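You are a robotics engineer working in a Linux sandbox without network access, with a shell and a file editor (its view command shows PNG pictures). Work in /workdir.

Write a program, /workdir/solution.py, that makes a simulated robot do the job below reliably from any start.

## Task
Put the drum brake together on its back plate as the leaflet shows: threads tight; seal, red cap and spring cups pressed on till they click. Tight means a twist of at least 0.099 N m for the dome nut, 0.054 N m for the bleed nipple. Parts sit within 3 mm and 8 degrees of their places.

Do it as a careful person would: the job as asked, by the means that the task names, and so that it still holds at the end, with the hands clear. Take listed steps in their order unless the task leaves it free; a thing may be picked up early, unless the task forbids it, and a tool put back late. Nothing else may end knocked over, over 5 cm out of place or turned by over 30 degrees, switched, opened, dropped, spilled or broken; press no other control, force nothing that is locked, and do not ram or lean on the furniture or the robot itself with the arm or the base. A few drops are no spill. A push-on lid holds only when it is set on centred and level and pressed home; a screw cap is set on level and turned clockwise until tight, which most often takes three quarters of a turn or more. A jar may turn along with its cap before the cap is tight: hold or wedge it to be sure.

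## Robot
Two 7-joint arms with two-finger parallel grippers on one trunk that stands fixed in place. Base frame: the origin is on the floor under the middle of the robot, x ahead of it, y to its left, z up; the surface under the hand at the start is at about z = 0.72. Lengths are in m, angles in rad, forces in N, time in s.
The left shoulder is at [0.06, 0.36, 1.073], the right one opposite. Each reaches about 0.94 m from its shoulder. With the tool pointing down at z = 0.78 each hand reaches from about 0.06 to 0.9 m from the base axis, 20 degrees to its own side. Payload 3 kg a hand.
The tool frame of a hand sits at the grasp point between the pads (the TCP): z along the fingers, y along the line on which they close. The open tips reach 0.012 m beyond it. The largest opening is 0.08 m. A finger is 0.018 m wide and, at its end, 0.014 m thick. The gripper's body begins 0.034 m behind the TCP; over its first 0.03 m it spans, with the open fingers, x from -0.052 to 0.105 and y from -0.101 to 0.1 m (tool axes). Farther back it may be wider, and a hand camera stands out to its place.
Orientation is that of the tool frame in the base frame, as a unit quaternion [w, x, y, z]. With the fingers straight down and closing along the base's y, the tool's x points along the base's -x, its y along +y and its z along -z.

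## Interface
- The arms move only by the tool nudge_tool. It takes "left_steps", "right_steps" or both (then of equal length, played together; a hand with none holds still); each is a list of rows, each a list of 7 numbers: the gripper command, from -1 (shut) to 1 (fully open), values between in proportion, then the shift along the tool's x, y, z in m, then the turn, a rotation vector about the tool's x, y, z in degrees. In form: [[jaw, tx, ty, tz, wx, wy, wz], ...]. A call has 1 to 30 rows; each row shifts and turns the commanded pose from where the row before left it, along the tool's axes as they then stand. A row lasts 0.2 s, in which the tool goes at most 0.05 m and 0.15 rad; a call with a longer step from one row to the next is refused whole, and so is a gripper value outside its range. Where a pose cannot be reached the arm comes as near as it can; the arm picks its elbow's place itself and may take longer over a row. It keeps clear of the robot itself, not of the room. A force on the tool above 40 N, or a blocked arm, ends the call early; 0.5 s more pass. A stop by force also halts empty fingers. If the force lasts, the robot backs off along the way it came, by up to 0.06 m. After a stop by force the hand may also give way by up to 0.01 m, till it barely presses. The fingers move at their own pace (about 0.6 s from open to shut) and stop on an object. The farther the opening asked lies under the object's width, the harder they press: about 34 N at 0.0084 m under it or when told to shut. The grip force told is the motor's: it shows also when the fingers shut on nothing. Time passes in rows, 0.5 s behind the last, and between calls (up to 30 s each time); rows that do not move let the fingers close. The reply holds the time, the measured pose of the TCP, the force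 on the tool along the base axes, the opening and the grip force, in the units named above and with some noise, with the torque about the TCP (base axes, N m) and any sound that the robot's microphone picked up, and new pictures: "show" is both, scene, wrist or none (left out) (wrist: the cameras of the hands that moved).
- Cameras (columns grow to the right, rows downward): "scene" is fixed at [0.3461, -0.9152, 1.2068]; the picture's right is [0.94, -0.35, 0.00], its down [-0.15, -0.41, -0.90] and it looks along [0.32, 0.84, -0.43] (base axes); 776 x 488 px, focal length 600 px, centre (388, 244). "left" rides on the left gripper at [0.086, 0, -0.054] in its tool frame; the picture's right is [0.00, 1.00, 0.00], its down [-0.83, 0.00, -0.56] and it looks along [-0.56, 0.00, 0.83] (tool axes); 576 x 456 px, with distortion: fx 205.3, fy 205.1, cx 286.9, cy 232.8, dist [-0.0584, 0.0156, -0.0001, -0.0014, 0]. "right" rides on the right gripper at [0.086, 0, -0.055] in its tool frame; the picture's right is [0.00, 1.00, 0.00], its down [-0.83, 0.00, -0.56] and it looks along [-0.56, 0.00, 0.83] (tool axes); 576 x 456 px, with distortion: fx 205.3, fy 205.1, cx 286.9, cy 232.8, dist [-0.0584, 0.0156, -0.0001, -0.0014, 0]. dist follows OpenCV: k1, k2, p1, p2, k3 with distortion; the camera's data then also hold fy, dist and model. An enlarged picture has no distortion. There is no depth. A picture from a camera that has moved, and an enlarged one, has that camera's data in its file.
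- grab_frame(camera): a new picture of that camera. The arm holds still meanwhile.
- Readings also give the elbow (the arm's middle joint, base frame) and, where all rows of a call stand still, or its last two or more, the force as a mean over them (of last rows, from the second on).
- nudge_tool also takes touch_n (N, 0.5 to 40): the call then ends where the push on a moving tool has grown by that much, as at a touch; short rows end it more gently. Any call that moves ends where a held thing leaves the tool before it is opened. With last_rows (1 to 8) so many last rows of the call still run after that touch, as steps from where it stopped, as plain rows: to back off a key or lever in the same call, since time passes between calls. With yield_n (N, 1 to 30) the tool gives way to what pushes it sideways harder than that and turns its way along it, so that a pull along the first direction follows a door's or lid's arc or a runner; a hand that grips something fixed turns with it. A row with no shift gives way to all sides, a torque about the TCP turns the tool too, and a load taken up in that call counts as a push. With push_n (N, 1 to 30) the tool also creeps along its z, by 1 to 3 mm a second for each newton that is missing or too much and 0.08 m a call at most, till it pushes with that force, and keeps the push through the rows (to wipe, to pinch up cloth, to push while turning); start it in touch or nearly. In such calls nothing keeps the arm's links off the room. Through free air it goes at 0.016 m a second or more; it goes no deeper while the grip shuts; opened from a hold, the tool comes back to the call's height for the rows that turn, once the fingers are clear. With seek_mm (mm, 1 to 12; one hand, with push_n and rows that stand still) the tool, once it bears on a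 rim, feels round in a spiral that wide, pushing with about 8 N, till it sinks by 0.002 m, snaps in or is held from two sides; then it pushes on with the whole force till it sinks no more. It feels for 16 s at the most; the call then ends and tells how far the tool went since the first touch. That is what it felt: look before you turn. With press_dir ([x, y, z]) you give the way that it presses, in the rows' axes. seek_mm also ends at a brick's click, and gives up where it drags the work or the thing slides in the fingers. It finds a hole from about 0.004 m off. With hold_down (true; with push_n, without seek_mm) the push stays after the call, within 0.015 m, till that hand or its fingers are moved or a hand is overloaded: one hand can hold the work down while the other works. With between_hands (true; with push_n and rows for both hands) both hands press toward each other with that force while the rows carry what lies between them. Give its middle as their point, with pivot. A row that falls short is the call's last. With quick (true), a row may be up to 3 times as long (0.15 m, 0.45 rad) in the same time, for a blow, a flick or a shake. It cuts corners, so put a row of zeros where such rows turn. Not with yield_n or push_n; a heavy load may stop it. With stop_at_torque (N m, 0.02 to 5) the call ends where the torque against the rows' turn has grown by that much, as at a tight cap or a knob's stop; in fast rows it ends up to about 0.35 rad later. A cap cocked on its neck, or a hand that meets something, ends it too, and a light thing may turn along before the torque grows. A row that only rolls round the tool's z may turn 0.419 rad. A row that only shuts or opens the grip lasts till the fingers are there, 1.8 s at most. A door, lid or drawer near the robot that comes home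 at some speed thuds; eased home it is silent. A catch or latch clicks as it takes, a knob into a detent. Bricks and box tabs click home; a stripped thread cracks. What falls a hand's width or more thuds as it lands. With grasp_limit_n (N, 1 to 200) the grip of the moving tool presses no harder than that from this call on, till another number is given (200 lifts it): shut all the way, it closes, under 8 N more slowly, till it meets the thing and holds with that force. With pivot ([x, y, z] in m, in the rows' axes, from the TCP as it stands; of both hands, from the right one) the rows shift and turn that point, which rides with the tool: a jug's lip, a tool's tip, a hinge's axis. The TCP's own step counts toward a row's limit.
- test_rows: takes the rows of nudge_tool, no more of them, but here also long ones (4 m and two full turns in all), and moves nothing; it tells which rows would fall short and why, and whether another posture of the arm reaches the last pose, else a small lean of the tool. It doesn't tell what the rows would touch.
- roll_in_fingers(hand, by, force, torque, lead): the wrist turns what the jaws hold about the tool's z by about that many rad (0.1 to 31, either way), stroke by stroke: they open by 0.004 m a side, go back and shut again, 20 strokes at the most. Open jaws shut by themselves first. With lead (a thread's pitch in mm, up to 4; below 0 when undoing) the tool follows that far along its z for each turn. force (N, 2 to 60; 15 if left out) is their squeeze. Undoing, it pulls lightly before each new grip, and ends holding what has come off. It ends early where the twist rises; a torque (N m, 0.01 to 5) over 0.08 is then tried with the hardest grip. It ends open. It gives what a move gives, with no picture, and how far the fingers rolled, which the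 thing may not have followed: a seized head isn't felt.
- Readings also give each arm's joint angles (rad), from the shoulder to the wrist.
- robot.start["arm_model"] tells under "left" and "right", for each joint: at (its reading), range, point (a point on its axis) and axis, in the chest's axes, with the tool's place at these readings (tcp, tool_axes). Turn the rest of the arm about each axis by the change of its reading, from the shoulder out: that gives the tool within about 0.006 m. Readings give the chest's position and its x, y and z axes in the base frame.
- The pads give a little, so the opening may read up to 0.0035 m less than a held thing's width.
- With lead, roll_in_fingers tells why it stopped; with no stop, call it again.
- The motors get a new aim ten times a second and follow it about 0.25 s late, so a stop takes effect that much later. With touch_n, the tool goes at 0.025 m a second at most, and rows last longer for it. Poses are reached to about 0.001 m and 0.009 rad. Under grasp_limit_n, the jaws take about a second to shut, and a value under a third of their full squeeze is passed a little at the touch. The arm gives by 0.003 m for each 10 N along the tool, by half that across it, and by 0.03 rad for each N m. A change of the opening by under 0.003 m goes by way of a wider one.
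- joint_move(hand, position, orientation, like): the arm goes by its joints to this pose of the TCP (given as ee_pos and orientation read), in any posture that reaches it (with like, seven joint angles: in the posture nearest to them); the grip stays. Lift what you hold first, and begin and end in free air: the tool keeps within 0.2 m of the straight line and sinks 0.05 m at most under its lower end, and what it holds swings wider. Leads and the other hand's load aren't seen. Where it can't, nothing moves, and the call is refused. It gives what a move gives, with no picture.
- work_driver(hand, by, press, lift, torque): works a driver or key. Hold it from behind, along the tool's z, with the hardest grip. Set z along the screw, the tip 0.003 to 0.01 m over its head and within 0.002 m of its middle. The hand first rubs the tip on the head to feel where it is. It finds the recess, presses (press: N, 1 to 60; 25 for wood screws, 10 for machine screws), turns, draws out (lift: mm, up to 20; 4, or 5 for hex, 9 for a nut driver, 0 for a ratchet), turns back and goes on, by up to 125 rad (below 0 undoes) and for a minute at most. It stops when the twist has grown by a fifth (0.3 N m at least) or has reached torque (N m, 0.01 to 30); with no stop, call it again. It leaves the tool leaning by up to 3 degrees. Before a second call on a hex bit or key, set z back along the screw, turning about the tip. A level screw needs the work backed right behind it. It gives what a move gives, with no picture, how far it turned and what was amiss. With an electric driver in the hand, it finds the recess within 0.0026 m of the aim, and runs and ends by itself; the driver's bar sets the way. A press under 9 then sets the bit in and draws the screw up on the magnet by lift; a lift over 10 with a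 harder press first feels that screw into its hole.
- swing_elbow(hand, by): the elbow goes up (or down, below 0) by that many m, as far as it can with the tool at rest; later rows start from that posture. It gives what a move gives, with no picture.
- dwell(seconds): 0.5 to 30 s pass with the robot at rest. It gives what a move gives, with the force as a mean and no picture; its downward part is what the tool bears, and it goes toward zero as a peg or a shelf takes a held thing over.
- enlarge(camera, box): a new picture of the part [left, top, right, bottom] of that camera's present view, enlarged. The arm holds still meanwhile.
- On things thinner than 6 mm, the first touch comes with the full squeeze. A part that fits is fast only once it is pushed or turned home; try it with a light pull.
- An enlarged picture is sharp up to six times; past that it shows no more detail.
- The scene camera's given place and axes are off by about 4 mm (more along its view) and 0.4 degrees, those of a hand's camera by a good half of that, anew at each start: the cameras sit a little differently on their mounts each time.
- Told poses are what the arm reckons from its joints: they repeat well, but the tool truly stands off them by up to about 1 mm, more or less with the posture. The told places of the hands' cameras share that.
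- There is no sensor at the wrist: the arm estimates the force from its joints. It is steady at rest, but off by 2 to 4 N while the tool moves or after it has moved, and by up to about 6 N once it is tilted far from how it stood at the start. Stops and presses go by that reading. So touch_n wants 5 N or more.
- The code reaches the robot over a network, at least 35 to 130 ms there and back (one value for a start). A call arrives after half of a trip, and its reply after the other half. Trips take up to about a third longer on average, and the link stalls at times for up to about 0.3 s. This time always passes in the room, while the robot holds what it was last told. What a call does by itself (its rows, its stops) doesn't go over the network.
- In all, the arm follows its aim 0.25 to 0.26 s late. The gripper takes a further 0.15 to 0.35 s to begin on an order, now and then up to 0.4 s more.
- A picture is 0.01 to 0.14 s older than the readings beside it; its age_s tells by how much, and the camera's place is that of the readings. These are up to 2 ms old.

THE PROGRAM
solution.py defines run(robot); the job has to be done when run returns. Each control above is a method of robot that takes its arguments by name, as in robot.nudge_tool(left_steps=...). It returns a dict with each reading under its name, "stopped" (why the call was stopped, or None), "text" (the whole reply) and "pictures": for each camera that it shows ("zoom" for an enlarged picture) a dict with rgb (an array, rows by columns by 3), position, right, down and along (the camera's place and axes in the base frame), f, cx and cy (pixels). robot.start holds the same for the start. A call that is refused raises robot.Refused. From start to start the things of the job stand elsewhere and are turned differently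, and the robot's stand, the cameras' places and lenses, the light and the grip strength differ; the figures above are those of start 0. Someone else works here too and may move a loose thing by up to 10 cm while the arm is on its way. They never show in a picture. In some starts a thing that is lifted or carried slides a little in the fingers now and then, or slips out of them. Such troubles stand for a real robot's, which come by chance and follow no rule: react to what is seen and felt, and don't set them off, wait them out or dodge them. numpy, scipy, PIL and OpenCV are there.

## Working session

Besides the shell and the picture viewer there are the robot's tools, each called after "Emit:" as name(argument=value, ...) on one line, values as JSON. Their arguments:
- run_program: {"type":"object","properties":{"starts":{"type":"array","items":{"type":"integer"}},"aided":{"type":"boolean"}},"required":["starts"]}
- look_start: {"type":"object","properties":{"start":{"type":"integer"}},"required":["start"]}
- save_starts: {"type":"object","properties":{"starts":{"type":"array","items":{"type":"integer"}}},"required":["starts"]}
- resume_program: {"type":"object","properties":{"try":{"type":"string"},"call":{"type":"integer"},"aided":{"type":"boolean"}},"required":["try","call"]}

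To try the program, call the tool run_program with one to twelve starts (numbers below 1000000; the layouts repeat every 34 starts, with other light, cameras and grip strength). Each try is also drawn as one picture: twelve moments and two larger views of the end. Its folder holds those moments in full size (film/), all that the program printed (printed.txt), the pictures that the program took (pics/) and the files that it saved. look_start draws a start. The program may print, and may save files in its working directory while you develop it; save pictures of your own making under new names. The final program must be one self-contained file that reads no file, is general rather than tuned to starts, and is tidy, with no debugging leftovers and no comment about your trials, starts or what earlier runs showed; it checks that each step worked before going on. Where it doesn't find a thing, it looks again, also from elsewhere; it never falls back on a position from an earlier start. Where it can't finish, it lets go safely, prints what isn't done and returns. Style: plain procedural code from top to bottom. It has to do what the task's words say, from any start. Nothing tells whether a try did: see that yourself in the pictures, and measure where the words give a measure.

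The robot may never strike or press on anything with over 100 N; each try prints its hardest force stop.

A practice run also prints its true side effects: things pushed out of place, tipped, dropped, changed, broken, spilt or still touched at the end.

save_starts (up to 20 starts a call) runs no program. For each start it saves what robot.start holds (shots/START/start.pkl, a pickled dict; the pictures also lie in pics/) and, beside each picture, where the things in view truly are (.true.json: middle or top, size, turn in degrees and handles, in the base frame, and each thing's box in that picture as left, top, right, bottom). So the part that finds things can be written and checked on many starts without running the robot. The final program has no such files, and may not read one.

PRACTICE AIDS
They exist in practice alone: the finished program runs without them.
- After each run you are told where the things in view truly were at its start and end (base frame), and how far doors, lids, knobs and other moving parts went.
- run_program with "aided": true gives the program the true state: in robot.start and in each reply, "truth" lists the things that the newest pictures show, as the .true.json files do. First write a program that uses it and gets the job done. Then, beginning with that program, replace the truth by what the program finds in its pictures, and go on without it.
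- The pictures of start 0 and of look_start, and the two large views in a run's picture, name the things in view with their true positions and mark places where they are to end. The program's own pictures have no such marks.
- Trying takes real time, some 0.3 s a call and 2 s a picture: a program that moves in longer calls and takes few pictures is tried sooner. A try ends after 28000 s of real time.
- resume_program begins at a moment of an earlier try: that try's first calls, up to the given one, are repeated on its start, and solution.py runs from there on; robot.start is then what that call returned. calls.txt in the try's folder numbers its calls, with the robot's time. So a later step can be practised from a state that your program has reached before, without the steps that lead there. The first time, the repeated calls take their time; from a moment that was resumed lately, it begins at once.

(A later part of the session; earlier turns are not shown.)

```bash
cd /workdir; cat dev/src/g_find.py dev/src/h_handle.py
```

```text
# ---------------------------------------------------------------- finding things

LEVEL = TABLE + 15
NADIR = turn(x=180)
OVERVIEWS = [(640, 330), (640, -300), (640, 0)]
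TILES = [(x, y) for row, y in enumerate((0, -210, -420, 220, 440)) for x in (430, 620, 810)[::(-1) ** row]]
CERTAIN, LIKELY = 0.56, 0.45
MAP_SIZE = 690
DIRECTIONS = circle(1, sides=8).astype(np.float32)
STENCIL_RADIUS, STENCIL_REACH = 18, 26


def likeness(rgb, tint):
    """How well each pixel has this tint."""
    colour = cv2.GaussianBlur(rgb.astype(np.float32), (0, 0), 0.8) + 4
    tints = -np.diff(colour, axis=2) / colour.sum(2, keepdims=True)
    return np.exp(-0.5 * np.sum(np.square(tints - np.float32(tint)), 2) / (0.04 + 0.2 * length(tint)) ** 2)


def balanced(job, view):
    return view["rgb"] / job.white[view["hand"]]


def mapped(job, view, middle, reach):
    """The part of a view round a point, as a map with x to the right and y upward."""
    steps = np.linspace(-reach, reach, MAP_SIZE)
    x, y = np.meshgrid(middle[0] + steps, middle[1] - steps)
    pixels = project(view, np.dstack([x, y, np.full_like(x, LEVEL)]))[0].astype(np.float32)
    rgb = cv2.remap(np.float32(balanced(job, view)), pixels, None, cv2.INTER_LINEAR, borderMode=cv2.BORDER_REPLICATE)
    return SimpleNamespace(middle=np.array(middle), reach=reach, view=view, rgb=rgb, shown=in_picture(view, pixels))


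def taken(job, kind, chart):
    """Where the map shows the tray or the outlines of things that are known already."""
    mask = np.zeros(chart.shown.shape, np.uint8)
    eye = chart.view["pose"][:3, 3]
    for thing in others(job):
        rays = carry(thing.pose, thing.body["points" if kind.seats else "cloud"]) - eye
        spots = eye[:2] + rays[:, :2] * (LEVEL - eye[2]) / rays[:, 2:]
        pixels = np.round(((spots - chart.middle) * (1, -1) / chart.reach + 1) * MAP_SIZE / 2).astype(int)
        mask[tuple(pixels[np.all((pixels >= 0) & (pixels < len(mask)), 1), ::-1].T)] = 1
    tray = cv2.blur(np.float32(likeness(chart.rgb, TRAY_BLUE) > 0.65), (91, 91)) > 0.25
    return cv2.morphologyEx(cv2.dilate(mask, np.ones((4, 4))), cv2.MORPH_CLOSE, np.ones((13, 13))) | tray


def map_layers(job, kind, chart):
    """A map at the scale of the kind's stencils: its edges in each direction, and how much it looks like the kind."""
    size = int(round(2 * chart.reach * STENCIL_RADIUS / kind.body["radius"]))
    fine = min(3 * size, len(chart.rgb))
    field = edge_field(developed(cv2.resize(chart.rgb, (fine, fine), interpolation=cv2.INTER_AREA)), 0.5, 0.4)
    strength = np.linalg.norm(field, axis=2, keepdims=True) + 1e-6
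    edges = (strength * np.maximum(field @ DIRECTIONS.T / strength, 0) ** 2).astype(np.float32)
    edges = cv2.dilate(edges, np.ones((int(2 * fine / size) | 1,) * 2))
    edges -= 0.5 * edges.mean(2, keepdims=True)
    shade = np.log(chart.rgb.mean(2) + 8)
    look_alike = likeness(chart.rgb, kind.tint)
    if kind.dark:
        look_alike *= np.clip(0.3 + 0.7 * (np.median(shade) - shade), 0, 1.2)
    layers = [cv2.resize(layer.astype(np.float32), (size, size), interpolation=cv2.INTER_AREA)
              for layer in (*edges.transpose(2, 0, 1), look_alike, taken(job, kind, chart), chart.shown)]
    *layers, shown = (np.pad(cv2.GaussianBlur(layer, (0, 0), 0.6), STENCIL_REACH) for layer in layers)
    return np.array([layer * shown + np.average(layer, weights=shown) * (1 - shown) for layer in layers])


def resting_poses(kind):
    """All the ways in which a thing may lie, as far as they look different, each with the index of its rest."""
    poses, twins = [], np.array(kind.twins)
    for (index, rest), yaw in product(enumerate(kind.rests), range(0, 360, 10 if kind.body["radius"] > 30 else 15)):
        pose = turn(z=yaw) @ rest
        if not any(np.einsum("ij,kij->k", pose, known @ twins).max() > 3.98 for _, known in poses):
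            poses.append((index, pose))
    return poses


def few(rows, count):
    return rows[np.linspace(0, len(rows) - 1, min(count, len(rows))).astype(int)]


def stencil(body, pose, eye):
    """Where the body's edges, its area and its surroundings lie in the layers of a map, seen from this offset."""
    canvas = np.zeros((2 * STENCIL_REACH + 1,) * 2, np.uint8)
    view = dict(pose=shift(*eye) @ NADIR, f=eye[2] * STENCIL_RADIUS / body["radius"], centre=0, image=canvas)
    view["centre"] = STENCIL_REACH - project(view, np.zeros(3))[0]
    seen, contour = edges_in_view(body, pose, view, most=300)
    pixels, normals, _ = edge_pixels(body, pose, view, seen)
    edges = np.c_[np.argmax(doubled(normals) @ DIRECTIONS.T, 1), np.round(pixels[:, ::-1])].astype(int)
    edges = edges[np.sort(np.unique(edges // (2, 3, 3), axis=0, return_index=True)[1])]
    cloud = project(view, carry(pose, body["cloud"]))[0]
    canvas[tuple(np.round(cloud[in_picture(view, cloud, 0), ::-1].T).astype(int))] = 1
    away = cv2.distanceTransform(1 - cv2.morphologyEx(canvas, cv2.MORPH_CLOSE, np.ones((4, 4))), cv2.DIST_L2, 3)
    area, around = (np.insert(np.argwhere(mask), 0, len(DIRECTIONS), 1) for mask in (away == 0, abs(away - 3) < 1))
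    return few(edges, 60), few(area, 23), few(around, 23), few(area, 13) + (1, 0, 0)


def candidates(job, kind, chart):
    """The best match in each cell of a map for each resting pose, as (score, pose, view)."""
    scale = STENCIL_RADIUS / kind.body["radius"]
    layers, poses, found = map_layers(job, kind, chart), resting_poses(kind), []
    pitch = 0.6 * chart.reach / (2 if kind.body["radius"] < 30 else 1)
    windows = np.lib.stride_tricks.sliding_window_view(layers, (int(pitch * scale) + 1,) * 2, (1, 2))
    for cell in grid(0.6 * chart.reach - pitch / 2, pitch):
        eye = tuple(np.round((chart.view["pose"][:3, 3] - (*chart.middle + cell, LEVEL)) / 35) * 35)
        if eye not in kind.stencils:
            kind.stencils[eye] = [stencil(kind.body, pose, eye) for _, pose in poses]
        column, row = np.round((chart.reach + np.multiply(cell, (1, -1)) - pitch / 2) * scale).astype(int)
        for (index, pose), parts in zip(poses, kind.stencils[eye]):
            edges, area, around, known = (windows[tuple((part + (0, row, column)).T)].mean(0) for part in parts)
            colour = 0.2 * np.minimum(area, 1) + 0.25 * np.minimum(area - around, 0.7)
            _, score, _, peak = cv2.minMaxLoc(edges + colour - 0.7 * np.maximum(known - 0.4, 0))
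            spot = chart.middle + ((np.add(peak, (column, row)) + 0.5) / scale - chart.reach) * (1, -1)
            found.append(SimpleNamespace(score=score - 0.04 * (index > 0), pose=shift(*spot, LEVEL) @ pose,
                                         ray=np.r_[spot, LEVEL] - chart.view["pose"][:3, 3], view=chart.view))
    return found


def grounded(kind, lead):
    """The lead's pose, moved along its line of sight till the thing lies on the table."""
    drop = lowered(kind.body, lead.pose)[2, 3] - lead.pose[2, 3]
    return shift(*lead.ray / lead.ray[2] * drop) @ lead.pose


def shortlist(job, kind, charts):
    """Groups of leads, one for each place where the thing may be, the likeliest first."""
    radius, groups = kind.body["radius"], []
    leads = sorted((lead for chart in charts for lead in candidates(job, kind, chart)), key=lambda lead: -lead.score)
    spots = np.array([lead.pose[:2, 3] for lead in leads])
    unused = np.ones(len(leads), bool)
    while unused.any() and len(groups) < (40 if radius < 30 else 12):
        near = np.flatnonzero(unused & (np.linalg.norm(spots - spots[unused.argmax()], axis=1) < 4 + 0.4 * radius))
        unused[near] = False
        group = [leads[index] for index in near[:24]]
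        met = max(fit(kind.body, grounded(kind, lead), [lead.view], [3, 3, 5, 5, 5, 8], 1 + radius / 15)[1]
                  for lead in group[:4])
        groups.append((group[0].score + met, group))
    return [group for _, group in sorted(groups, key=lambda scored: -scored[0])]


def view_of(job, hand, point, height, back, heading, size):
    """Looks down on a point from that high and that far back, tipped toward the robot as far as the reach needs."""
    outward = turn(z=bearing(from_shoulder(hand, shift(*point))))
    upright = turn(z=heading) @ posed((-back, 0, height), 0)
    poses = [shift(*point) @ outward @ turn(y=-tip) @ inverse(outward) @ upright for tip in range(0, 50, 5)]
    pose = next((pose for pose in poses if slack(hand, pose) > 12), poses[-1])
    travel(job, hand, raised(job, hand, pose, safe_height(job)))
    return look(job, hand, np.array(point, float), size)


def scan(job, spots, swing, wide):
    """Maps of the table round these spots; wide ones are for the plate and the boards."""
    height, back, size, reach = (430, 165, 540, 380) if wide else (245, 74, 280, 230)
    charts = []
    for spot in spots:
        hand = "left" if spot[1] > 0 else "right"
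        view = view_of(job, hand, (*spot, TABLE), height, back, -swing * SIDE[hand], size)
        colour = np.median(view["rgb"], (0, 1))
        job.white.setdefault(hand, colour / colour.mean())
        charts.append(mapped(job, view, spot, reach))
    return charts


def scattered(poses, count, reach, tilt, rise=(0, 0, 0)):
    """Poses strewn round the given ones, and up to `rise` away from them."""
    dice = np.random.default_rng(count)
    tries = np.array(poses)[np.arange(count) % len(poses)]
    tries[:, :3, :3] = Rotation.from_rotvec(np.radians(dice.normal(0, tilt, (count, 3)))).as_matrix() @ tries[:, :3, :3]
    tries[:, :3, 3] += dice.normal(0, reach, (count, 3)) + dice.random((count, 1)) ** 2 * rise
    tries[count // 2] = poses[0]
    return tries


def best_fit(job, thing, starts, rise, views):
    """Searches round the starting poses from coarse to fine; returns the best pose and the share of its edges met."""
    body, flat = thing.body, not thing.kind.seats
    blur = 0.7 + body["radius"] / 25
    reach, tilt = np.array([2, 2, 0 if flat else 1]) * blur, np.array([0, 0, 5] if flat else [7, 7, 5])
    swarms = []
    for start in starts:
        tries = scattered([start], 700, reach, tilt, rise)
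        scores = agreement(body, tries, views, blur)
        swarms.append((scores.max(), tries[np.argsort(-scores)[:12]]))
    fits = []
    for _, swarm in sorted(swarms, key=lambda scored: -scored[0])[:8]:
        for share in 0.6, 0.35, 0.2:
            swarm = likeliest(body, scattered(swarm, 400, reach * share, tilt * share), views, blur * share, 10)
        thing.pose = swarm[0]
        give = [3, 3, 1, 0.3, 0.3, 5] if flat else [3, 3, 3, 8, 8, 8]
        fits.append(fit(body, swarm[0], views, give, 0.5 + blur / 2, screens_for(job, thing)))
    return max(fits, key=lambda found: found[1])


def has_room(job, thing, pose):
    """Whether the thing could lie like that, above the table and outside everything else."""
    core = carry(pose, 0.8 * thing.body["cloud"])
    for other in others(job, thing):
        if other.kind is thing.kind and length(other.pose[:3, 3] - pose[:3, 3]) < 10:
            return False
        if inside(other.body, carry(inverse(other.pose), core)).mean() > 0.3:
            return False
    return core[:, 2].min() > TABLE - 2


def tint_share(job, thing, pose, view):
    pixels = project(view, carry(pose, 0.85 * thing.body["cloud"]))[0]
    column, row = np.round(pixels[in_picture(view, pixels)]).astype(int).T
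    return likeness(balanced(job, view), thing.kind.tint)[row, column].sum() / (len(row) + 1)


def examine(job, thing, starts, rise, swing):
    """Looks at a place closely from two sides; returns how surely the thing is there, and its pose."""
    radius, point = thing.body["radius"], starts[0][:3, 3] + rise / 3
    hand = min(HANDS, key=lambda hand: max(length(from_shoulder(hand, shift(*point))[:2]), 700) - 20 * (hand == job.busy))
    outward = bearing(from_shoulder(hand, shift(*point))) - swing * SIDE[hand]
    set_jaws(job, hand, 80)
    views = [view_of(job, hand, point, 65 + radius, 0, outward + side, 2 * radius + 55) for side in (-40, 40)]
    pose, met = best_fit(job, thing, starts, rise, views)
    tint = np.mean([tint_share(job, thing, pose, view) for view in views])
    return has_room(job, thing, pose) * (met - max(0.45 - tint, 0)), pose


def sightings(job, thing, charts):
    """Examines ever more places: where the thing last was or what the maps show, then in new maps from other sides."""
    wide = not thing.kind.seats
    everywhere = OVERVIEWS if wide else TILES
    passes = [([], 0)]
    if not charts:
        spot = thing.pose[:2, 3].copy()
        yield examine(job, thing, [thing.pose], np.zeros(3), 0)
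        passes = [([spot], 0), ([spot], 60), (everywhere, 0)]
    for number, (spots, swing) in enumerate([*passes, (everywhere, 50), (everywhere, -30)]):
        charts += scan(job, spots, swing, wide)
        for group in shortlist(job, thing.kind, charts)[:3 + 2 * number]:
            rise = group[0].ray / group[0].ray[2] * (0 if wide else 45)
            yield examine(job, thing, [grounded(thing.kind, lead) for lead in group], rise, swing)


def find(job, thing, charts):
    surest, pose = LIKELY, None
    for sureness, place in sightings(job, thing, charts):
        if sureness > surest:
            surest, pose = sureness, place
        if surest > CERTAIN:
            break
    if pose is None:
        raise Setback(f"the {thing.kind.name} is nowhere to be seen")
    thing.pose, thing.missing = settled(thing.kind, pose), False
    if thing is job.plate:
        move_plate(job, thing.pose)


def survey(job):
    """Finds everything that has not been found yet."""
    overviews, tiles = scan(job, OVERVIEWS, 0, True), scan(job, TILES, 0, False)
    for thing in job.things:
        if thing.missing:
            find(job, thing, tiles if thing.kind.seats else overviews)

# ---------------------------------------------------------------- picking up and setting down


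def note_attempt(job, hand, thing, pose):
    job.attempt = SimpleNamespace(hand=hand, thing=thing, pose=pose)


def grip(job, thing, goals, **wishes):
    """Looks at the thing from close by and shuts the fingers on it, so that it can be taken to a goal."""
    hands = HANDS
    for _ in range(4):
        _, hold = best_hold(job, thing, thing.pose, goals, hands=hands, **wishes)
        if hold is None:
            lose(thing, "cannot be taken hold of")
        hand, hands, before = hold.hand, [hold.hand], thing.pose
        note_attempt(job, hand, thing, hold.pose)
        set_jaws(job, hand, hold.wide)
        travel(job, hand, raised(job, hand, shift(z=16) @ hold.pose, min(top_of(thing), hold.pose[2, 3]) + 8))
        if not sight(job, hand, thing):
            lose(thing)
        step = step_between(before, thing.pose)
        if length(step[:3]) < 2.5 and length(step[3:]) < 4:
            break
    goal = thing.pose @ hold.twin @ inverse(hold.place)
    home_in(job, hand, shift(z=tool(job, hand)[2, 3] - goal[2, 3] - 5) @ goal)
    if descend(job, hand, tool(job, hand)[2, 3] - goal[2, 3], 2.5, 8)["stopped"]:
        if tool(job, hand)[2, 3] > goal[2, 3] + 2.5:
            raise Setback(f"the fingers met something on their way to the {thing.kind.name}")
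        ascend(job, hand, 0.7)
    set_jaws(job, hand, hold.shut)
    if not -3 < opening(job, hand) - hold.width < 2.5:
        raise Setback(f"the grip on the {thing.kind.name} is not right")
    hold.pose, centred = tool(job, hand), hold.place[1, 3]
    hold.gripped = hold.place = inverse(hold.pose) @ thing.pose @ hold.twin
    hold.place[1, 3] = centred
    return hold


def take(job, thing, goals):
    job.held = grip(job, thing, goals)
    ascend(job, job.held.hand, 22, 4)
    check_held(job, look_held(job))


def look_held(job):
    held = job.held
    return look(job, held.hand, (tool(job, held.hand) @ held.place)[:3, 3], 2 * held.thing.body["radius"] + 26)


def check_held(job, view):
    held = job.held
    if opening(job, held.hand) < held.width - 3:
        job.held = None
        lose(held.thing, "has slipped out")
    if not held.shut and not sight_held(job, view):
        lose(held.thing, "has shifted in the fingers")


def release(job):
    held, job.held = job.held, None
    held.thing.pose = tool(job, held.hand) @ held.place
    set_jaws(job, held.hand, held.width + 6)


def put_back(job):
    """Returns the held thing to where it was taken from."""
    held = job.held
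    travel(job, held.hand, shift(z=25) @ held.pose)
    home_in(job, held.hand, shift(z=15) @ held.pose)
    descend(job, held.hand, tool(job, held.hand)[2, 3] - held.pose[2, 3], 1.5, 5)
    release(job)


def height_over(job, goal):
    return (tool(job, job.held.hand) @ job.held.place)[2, 3] - goal[2, 3]


def choose_goal(job, goals):
    """The goal that suits the thing best as it now sits in the fingers."""
    held = job.held
    _, goal = landing(job, held, [shift(z=2) @ goal for goal in goals], 8)
    if goal is None:
        lose(held.thing, "cannot be set down as it is held")
    goal = shift(z=-2) @ goal
    note_attempt(job, held.hand, held.thing, goal @ inverse(held.place))
    return goal


def set_down(job, goals):
    hand, thing = job.held.hand, job.held.thing
    goal = choose_goal(job, goals)
    travel(job, hand, shift(z=14) @ goal @ inverse(job.held.place))
    check_held(job, look_held(job))
    home_in(job, hand, shift(z=8) @ goal @ inverse(job.held.place))
    descend(job, hand, height_over(job, goal) + 2.5, 1, 5)
    release(job)
    ascend(job, hand, 30)
    thing.pose = lowered(thing.body, at_rest(thing.kind, thing.pose))
    if not sight(job, hand, thing):
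        lose(thing)


def free_spots(job, thing, shun):
    """A few roomy places on the table that both arms reach, the best first."""
    points = np.concatenate([shun, *(cloud[:, :2] for cloud in clouds(job, thing))])
    spots = np.array([(x, y) for x in range(390, 740, 15) for y in range(-420, 421, 15)], float)
    space = cKDTree(points).query(spots)[0] - thing.body["radius"]
    stretch = np.hypot(spots[:, 0] - 60, abs(spots[:, 1]) + 360)
    costs = np.where(space > 12, np.maximum(stretch - 680, 0) / 3 - np.minimum(space, 70), np.inf)
    costs += np.linalg.norm(spots - thing.pose[:2, 3], axis=1) / 40
    chosen = []
    while len(chosen) < 3 and costs.min() < np.inf:
        chosen.append(spots[costs.argmin()])
        costs[np.linalg.norm(spots - chosen[-1], axis=1) < 90] = np.inf
    return chosen


def standings(kind, spot, rest, yaws=range(0, 360, 30)):
    return [lowered(kind.body, shift(*spot) @ turn(z=yaw) @ rest) for yaw in yaws]


def ways_to_leave(kind, spot, index, tipped, yaws=range(0, 360, 30)):
    """Poses for letting go of a part at this spot; a stout one may be left tipped, to fall into its rest."""
    tilts = (10, 22) if tipped and len(kind.twins) > 2 and kind.body is not NIPPLE else (0,)
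    return [pose @ twin for tilt in tilts for pose in standings(kind, spot, turn(x=tilt) @ kind.rests[index], yaws)
            for twin in kind.twins[::2 if len(kind.twins) > 6 else 1]]


def onward_cost(job, thing, start, goals, index):
    """The cost of getting the thing from this rest to a goal, or else to the next handier rest."""
    cost, _ = best_hold(job, thing, start, goals)
    if cost == np.inf and index and thing.body is not SHOE:
        cost = 40 + best_hold(job, thing, start, ways_to_leave(thing.kind, start[:2, 3], index - 1, True))[0]
    return cost


def restand(job, thing, goals=(), limit=np.inf, shun=np.empty((0, 2))):
    """Moves the thing to a free spot, from where a goal costs less than the limit; tells whether there was one."""
    kind = thing.kind
    present = nearest_rest(kind, thing.pose)[0]
    for index, spot in product([present] if kind.body is SHOE else range(present + 1), free_spots(job, thing, shun)):
        places = ways_to_leave(kind, spot, index, index < present)
        if goals and best_hold(job, thing, thing.pose, places)[1]:
            costs = np.array([onward_cost(job, thing, start, goals, index)
                              for start in standings(kind, spot, kind.rests[index])])
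            yaws = 30 * np.flatnonzero(costs < min(limit, costs.min() + 4))
            places = ways_to_leave(kind, spot, index, index < present, yaws)
        if places and best_hold(job, thing, thing.pose, places)[1]:
            take(job, thing, places)
            set_down(job, places)
            return True
    return False


def fetch(job, thing, goals):
    """Picks the thing up so that it can go to a goal, after setting it down in handier ways if need be."""
    for _ in range(4):
        cost, _ = best_hold(job, thing, thing.pose, goals)
        if cost < 14 or not restand(job, thing, goals, cost - 2):
            break
    take(job, thing, goals)
```

```bash
cd /workdir; cat dev/src/i_fit.py dev/src/k_run.py; cat dev/hook.py; cat dev/sh.py; cat dev/tr.py
```

```text
# ---------------------------------------------------------------- fitting a part

SEATED = 1.8


def seat_goals(job, kind, seat):
    """The poses in which the part may be let go at its seat; a thread is let go as soon as it is set on."""
    pose = shift(z=kind.entry - 1 if kind.torque else 0) @ seat_pose(job, kind, seat)
    return [pose @ twin for twin in kind.twins]


def line_up(job, seat):
    """Brings the held part just over its seat by sight, and returns its pose at the seat."""
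    held = job.held
    hand, kind = held.hand, held.thing.kind
    twin = inverse(seat_goals(job, kind, seat)[0]) @ choose_goal(job, seat_goals(job, kind, seat))
    for _ in range(4):
        hover = shift(z=kind.entry + 11) @ seat_pose(job, kind, seat) @ twin @ inverse(held.place)
        travel(job, hand, hover)
        views = [look_held(job), look_plate(job, hand)]
        check_held(job, views[0])
        if not sight_plate(job, views):
            lose(job.plate)
        for mate in mates(job, kind):
            sight_seated(job, mate, views)
        goal = seat_pose(job, kind, seat) @ twin
        error = step_between(hover, shift(z=kind.entry + 11) @ goal @ inverse(held.place))
        if length(error[:3]) < 2.5 and length(error[3:]) < 3:
            break
    home_in(job, hand, shift(z=kind.entry + 1) @ goal @ inverse(held.place))
    return goal


def set_on(job, seat):
    """Lowers the held part on to its seat, feels for the way in where it catches, and lets go."""
    hand, kind = job.held.hand, job.held.thing.kind
    goal = line_up(job, seat)
    job.clicked = False
    descend(job, hand, height_over(job, goal) + 3, 1, 6)
    if kind.click and not job.clicked:
        press(job, hand, 10)
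    if not kind.torque and not job.clicked and height_over(job, goal) > 2:
        press(job, hand, 8, seek_mm=4)
    for force in (15, 20) if kind.click else () if kind.torque else (12,):
        if not job.clicked and (kind.click or height_over(job, goal) > SEATED):
            press(job, hand, force)
    if not kind.torque and not job.clicked and height_over(job, goal) > 4:
        raise Setback(f"the {kind.name} does not go in")
    release(job)


def upright_hand(job, position):
    """The hand for upright work at this place: the one in use, unless the other reaches it better."""
    return max(HANDS, key=lambda hand: min(slack(hand, posed(position, 0)), 25) + (hand == job.busy))


def press_with_tips(job, thing):
    """Presses a part from above with the fingertips till it clicks."""
    middle = np.r_[thing.pose[:2, 3], top_of(thing) + TIP]
    hand, width = upright_hand(job, middle), max(0, 2 * thing.body["points"][:, 0].max() - 14)
    points = obstacles(job, middle, thing)
    poses = [posed(middle, heading) for heading in range(0, 360, 15)]
    pose = min(poses, key=lambda pose: strain(hand, pose, 8) + shunned(job, hand, pose)
               + cramped(room(shift(z=-3) @ pose, points, width, width)))
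    note_attempt(job, hand, thing, pose)
    set_jaws(job, hand, width)
    travel(job, hand, shift(z=9) @ pose)
    home_in(job, hand, shift(z=2) @ pose)
    descend(job, hand, 14, 1, 6)
    for force in 12, 20, 28:
        if not job.clicked:
            press(job, hand, force)
    if not job.clicked:
        raise Setback(f"the {thing.kind.name} does not click")


def twist(job, hand):
    return attitude(hand, tool(job, hand))[2]


def roll(job, hand, angle, pace, pitch=0.0, **options):
    """Rolls the tool clockwise about its own axis, along a thread of that pitch."""
    count = int(np.ceil(abs(angle) / pace))
    row = 0, 0, pitch * angle / 360 / count / 1000, 0, 0, angle / count
    return play(job, hand, [row] * count, **options)


def stroke(job, hand, kind):
    """Turns the gripped hexagon as far as the wrist goes; tells whether it is so tight that it forces the jaws apart."""
    least, small_steps = opening(job, hand), 0
    for _ in range(40):
        if small_steps:
            roll(job, hand, 7, 3.5)
            small_steps -= 1
        elif twist(job, hand) > -70:
            reply = roll(job, hand, twist(job, hand) + 85, 8, kind.pitch, stop_at_torque=1.6 * kind.torque)
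            small_steps = 4 * bool(reply["stopped"])
        else:
            break
        least = min(least, opening(job, hand))
        if opening(job, hand) > least + 0.5:
            return True
    return False


def screw_in(job, thing, seat):
    """Turns a part that is set on its thread till it is tight, with a grip that gives way at well over that twist."""
    kind, hand = thing.kind, upright_hand(job, thing.pose[:3, 3])
    grasp = min(kind.grasps, key=lambda grasp: grasp.cost + grasp.pose[2, 2])
    squeeze = 2.6 * kind.torque / (grasp.width / 1000 / np.sqrt(3))
    upright = shift(*thing.pose[:3, 3]) @ turn(z=bearing(thing.pose[:3, 0]))
    start = min((upright @ twin @ grasp.pose for twin in kind.twins), key=lambda pose: abs(attitude(hand, pose)[2] - 100))
    note_attempt(job, hand, thing, start)
    set_jaws(job, hand, grasp.width + 10)
    travel(job, hand, shift(z=20) @ start)
    home_in(job, hand, shift(z=12) @ start)
    descend(job, hand, tool(job, hand)[2, 3] - start[2, 3], 2, 8)
    home = seat_pose(job, kind, seat)[2, 3]
    to_go, sunk = max(thing.pose[2, 3] - home, 0), 0.0
    for _ in range(16):
        set_jaws(job, hand, 0, squeeze)
        if not -2 < opening(job, hand) - grasp.width < 3:
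            raise Setback(f"the grip on the {kind.name} is not right")
        before = twist(job, hand)
        tight = stroke(job, hand, kind)
        set_jaws(job, hand, grasp.width + 10)
        if tight:
            thing.pose = shift(*start[:2, 3], home) @ turn(z=bearing(tool(job, hand)[:3, 0]))
            return
        sunk = min(sunk + kind.pitch * (before - twist(job, hand)) / 360, to_go)
        roll(job, hand, -60 * max(round((100 - twist(job, hand)) / 60), 1), 15)
        error = start[:3, 3] - sunk * UP - tool(job, hand)[:3, 3]
        if length(error) > 0.6:
            glide(job, hand, shift(*error * 0.7) @ tool(job, hand))
    raise Setback(f"the {kind.name} does not get tight")


def install(job, thing, seat):
    kind = thing.kind
    height = kind.entry + 1.5 if kind.torque or kind.click else SEATED
    if not on_seat(job, thing, seat, height):
        fetch(job, thing, seat_goals(job, kind, seat))
        set_on(job, seat)
        check_seat(job, thing, seat, height)
    if kind.torque:
        screw_in(job, thing, seat)
        check_seat(job, thing, seat, SEATED)
    if kind.click and not job.clicked:
        press_with_tips(job, thing)
        thing.pose = seat_pose(job, kind, seat)
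        check_seat(job, thing, seat, SEATED)
    thing.seat = inverse(job.plate.pose) @ thing.pose

# ---------------------------------------------------------------- the job


def drag_target(job):
    """Where to slide the plate so that both arms reach it, and the small things that are in the way."""
    here = job.plate.pose[:2, 3]
    trees = [(thing, cKDTree(carry(thing.pose, thing.body["cloud"])[:, :2])) for thing in others(job, job.plate)
             if thing.seat is None]
    ways = np.array([(x, y) for x in range(-260, 21, 10) for y in range(-150, 151, 10)], float)
    paths = here + ways[:, None] * np.linspace(0.1, 1, 10)[:, None]
    stretch = np.sort([np.linalg.norm(here + ways - (60, 360 * side), axis=1) for side in (-1, 1)], axis=0)
    costs = np.maximum(stretch - 685, 0).T @ (3, 0.6) + np.linalg.norm(ways, axis=1) / 6 + 10 * ways.any(1)
    blocking = []
    for thing, tree in trees:
        keep = min(PLATE_RADIUS + 14, tree.query(here)[0] - 1)
        blocking.append((tree.query(paths)[0] < keep).any(1) & ways.any(1))
        costs += blocking[-1] * (25 if thing.kind.seats else 1e6)
    best = costs.argmin()
    return here + ways[best], [thing for (thing, _), blocks in zip(trees, blocking) if blocks[best]]


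def bring_plate(job):
    """Slides the plate by its boss to where the arms can work on it upright."""
    plate = job.plate
    for _ in range(8):
        target, blockers = drag_target(job)
        way = np.r_[target - plate.pose[:2, 3], 0]
        if length(way) < 15:
            return
        if blockers:
            lane = np.concatenate([circle(radius, plate.pose[:2, 3] + way[:2] * share)
                                   for share in np.linspace(0, 1, 12) for radius in (30, 60, 90, PLATE_RADIUS + 30)])
            if not restand(job, blockers[0], shun=lane):
                return
            continue
        hold = grip(job, plate, [shift(*way) @ plate.pose], spare=10,
                    suits=lambda pose: abs(pose[:3, 1] @ unit(way)) > 0.6)
        way[:2] = target - plate.pose[:2, 3]
        glide(job, hold.hand, shift(*way) @ tool(job, hold.hand), 6)
        move_plate(job, shift(*((tool(job, hold.hand) @ hold.place)[:2, 3] - plate.pose[:2, 3])) @ plate.pose)
        set_jaws(job, hold.hand, hold.wide)
        ascend(job, hold.hand, 45)
        if not sight(job, hold.hand, plate):
            lose(plate)


def get_ready(job):
    for hand in HANDS:
        job.busy = None
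        for heading in 0, 40, -40:
            travel(job, hand, parking(hand) @ turn(z=heading))
            if calibrate(job, hand):
                break


def fit_part(job, kind, seat):
    """Fits the loose part of this kind that is nearest to the seat and, where that matters, lies the right way up."""
    goal = job.plate.pose @ seat
    things = [thing for thing in loose(job, kind) if len(kind.twins) > 1 or thing.pose[2, 2] * seat[2, 2] > 0]
    if not things:
        raise Setback(f"no {kind.name} lies the right way up")
    install(job, min(things, key=lambda thing: length(thing.pose[:3, 3] - goal[:3, 3])), seat)


def free_hand(job):
    """Puts back what the hand holds, lets go and draws the hand up."""
    if job.held:
        put_back(job)
    else:
        set_jaws(job, job.busy, opening(job, job.busy) + 6)
    ascend(job, job.busy, 40)


def recover(job):
    """After a setback: frees the hand and finds again what may have moved."""
    attempt, job.attempt = job.attempt, None
    if attempt and not any(thing.missing for thing in job.things):
        job.failures.append(attempt)
        attempt.thing.missing = True
    free_hand(job)
    for thing in job.things:
        if thing.missing and thing.pose is not None:
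            find(job, thing, [])


def persist(job, step, tries):
    """Does a step, recovering from setbacks; tells whether it got done."""
    job.attempt, job.clicked = None, False
    for attempt in range(tries):
        try:
            if attempt:
                recover(job)
            step(job)
            return True
        except Setback as setback:
            print(f"Setback: {setback}.")
    return False


def retire(job):
    if job.held or job.attempt:
        free_hand(job)
    travel(job, job.busy, parking(job.busy))


def run(robot):
    things = [SimpleNamespace(kind=kind, body=kind.body, pose=None, seat=None, missing=True)
              for kind in SEARCH_ORDER for _ in kind.seats or [None]]
    job = SimpleNamespace(robot=robot, now=dict(robot.start), jaw=dict(left=1, right=1), busy=None, held=None,
                          camera=dict(left=CAMERA, right=CAMERA), white={}, things=things, plate=things[0], failures=[])
    to_fit = [(kind, seat) for kind in STEPS for seat in kind.seats]
    if persist(job, get_ready, 2) and persist(job, survey, 2):
        persist(job, bring_plate, 6)
        while to_fit and persist(job, partial(fit_part, kind=to_fit[0][0], seat=to_fit[0][1]), 7):
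            to_fit.pop(0)
    persist(job, retire, 2)
    print("Not done: " + ", ".join(kind.name for kind, _ in to_fit) + "." if to_fit else "The brake is put together.")

# ======== dev hook
import pickle as _pk, time as _tm, sys as _sys, re as _re
np.set_printoptions(precision=2,suppress=True,linewidth=200)
_log=open('log.txt','w'); _n=[0]; _seen=[]; _J=[None]
def _say(*a):
    print(*a,file=_log,flush=True)
_print=print
def print(*a,**k):
    if 'file' in k: return _print(*a,**k)
    _say('##',*[round(float(x),2) if isinstance(x,float) else x for x in a])
_order=order
def order(job,control,**k):
    _J[0]=job; t=_tm.time()
    try: r=_order(job,control,**k)
    except Exception as e:
        _say('REFUSED',control,repr(e)[:300]); raise
    _n[0]+=1
    h=k.get('hand') or k.get('camera') or ('left' if 'left_steps' in k else 'right' if 'right_steps' in k else job.busy)
    if control not in('enlarge','grab_frame') and h in HANDS:
        o={a:(b if not a.endswith('steps') else len(b)) for a,b in k.items() if a not in('press_dir','hand')}
        extra=[l for l in r['text'].split('\n') if not _re.match(r'(left|right)(_| joints allow)|time:|chest',l)]
        _say(f'c{_n[0]} t{r.get("time",0):.0f} {control[:5]}',' '.join(f'{a}={b}' for a,b in o.items()),tool(job,h)[:3,3],'F',np.array(job.now[h+'_force']).round(1),f'w{opening(job,h):.1f}',' | '.join(extra)[:330])
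    return r
_look=look
def look(job,hand,point,size):
    v=_look(job,hand,point,size); v['id']=_n[0]
    _pk.dump(dict({k:x for k,x in v.items() if k not in('image','screens')},tool=tool(job,hand),open=opening(job,hand),hand=hand,things=[(t.kind.name if t.kind else None,t.pose,t.seat is not None) for t in job.things],truth=job.now.get('truth')),open(f'v{_n[0]:04d}.pkl','wb'))
    return v
_refit=refit
def refit(job,thing,views,give,families,*a,**k):
    t=_tm.time(); pose,met=_refit(job,thing,views,give,families,*a,**k)
    _say(f'   fit {thing.kind.name} v{[v["id"] for v in views]} {_sys._getframe(1).f_code.co_name} met {met:.2f} step',step_between(thing.pose,pose),'at',pose[:3,3],f'{_tm.time()-t:.1f}s')
    with open('fits.pkl','ab') as f: _pk.dump(dict(name=thing.kind.name,ids=[v['id'] for v in views],before=thing.pose,pose=pose,met=met,by=_sys._getframe(1).f_code.co_name),f)
    return pose,met
_calibrate=calibrate
def calibrate(job,hand):
    ok=_calibrate(job,hand); _say('calib',hand,ok,step_between(CAMERA,job.camera[hand])); return ok
_install=install
def install(job,thing,seat):
    print('==',thing.kind.name,thing.pose[:3,3].round(),'call',_n[0]); return _install(job,thing,seat)
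_run=run
def run(robot):
    try: _run(robot)
    except Exception:
        import traceback; _say('## CRASH',traceback.format_exc()); _print(traceback.format_exc()[-600:])
"""sh.py run ids... : overlay the logged fits on views"""
from dv import *
g=load_src('abcd'); KIND={k.name:k for k in [g['BACK_PLATE']]+g['BOARDS']+g['STEPS']}
def load(run,i):
    v=pickle.load(open(f'/workdir/runs/{run}/v{i:04d}.pkl','rb')); v['rgb']=v['rgb'][:max(int(v['centre'][1]+.76*v['f']),20)]; v['image']=developed(v['rgb'])
    v['screens']=[(FINGER,v['tool']@turn(z=s)@shift(y=v['open']/2)) for s in (0,180)]; return v
def fits(run):
    if not os.path.exists(f'/workdir/runs/{run}/fits.pkl'): return []
    out=[]
    with open(f'/workdir/runs/{run}/fits.pkl','rb') as f:
        while True:
            try: out.append(pickle.load(f))
            except EOFError: return out
if __name__=='__main__':
    run=sys.argv[1]; F=fits(run); ims=[]
    for a in sys.argv[2:]:
        i=int(a.rstrip('r')); v=load(run,i)
        im=overlay(v,[] if a[-1]=='r' else [(KIND[f['name']].body,f['pose']) for f in F if i in f['ids']],gamma=.75)
        cv2.putText(im,a,(5,20),0,.6,(255,255,0),2); ims.append(im)
    sheet(ims,cols=min(3,len(ims)) if len(ims)!=4 else 2)
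import json,pickle
def truth(s):
    T={}
    for c in ('scene','left','right'):
        j=json.load(open(f'/workdir/shots/{s}/pics/000_{c}.true.json'))
        if isinstance(j,list): j=j[0]
        for t in j['things']:
            T[(t['name'],tuple(t['centre']))]=t
    return [T[k] for k in sorted(T)]
```

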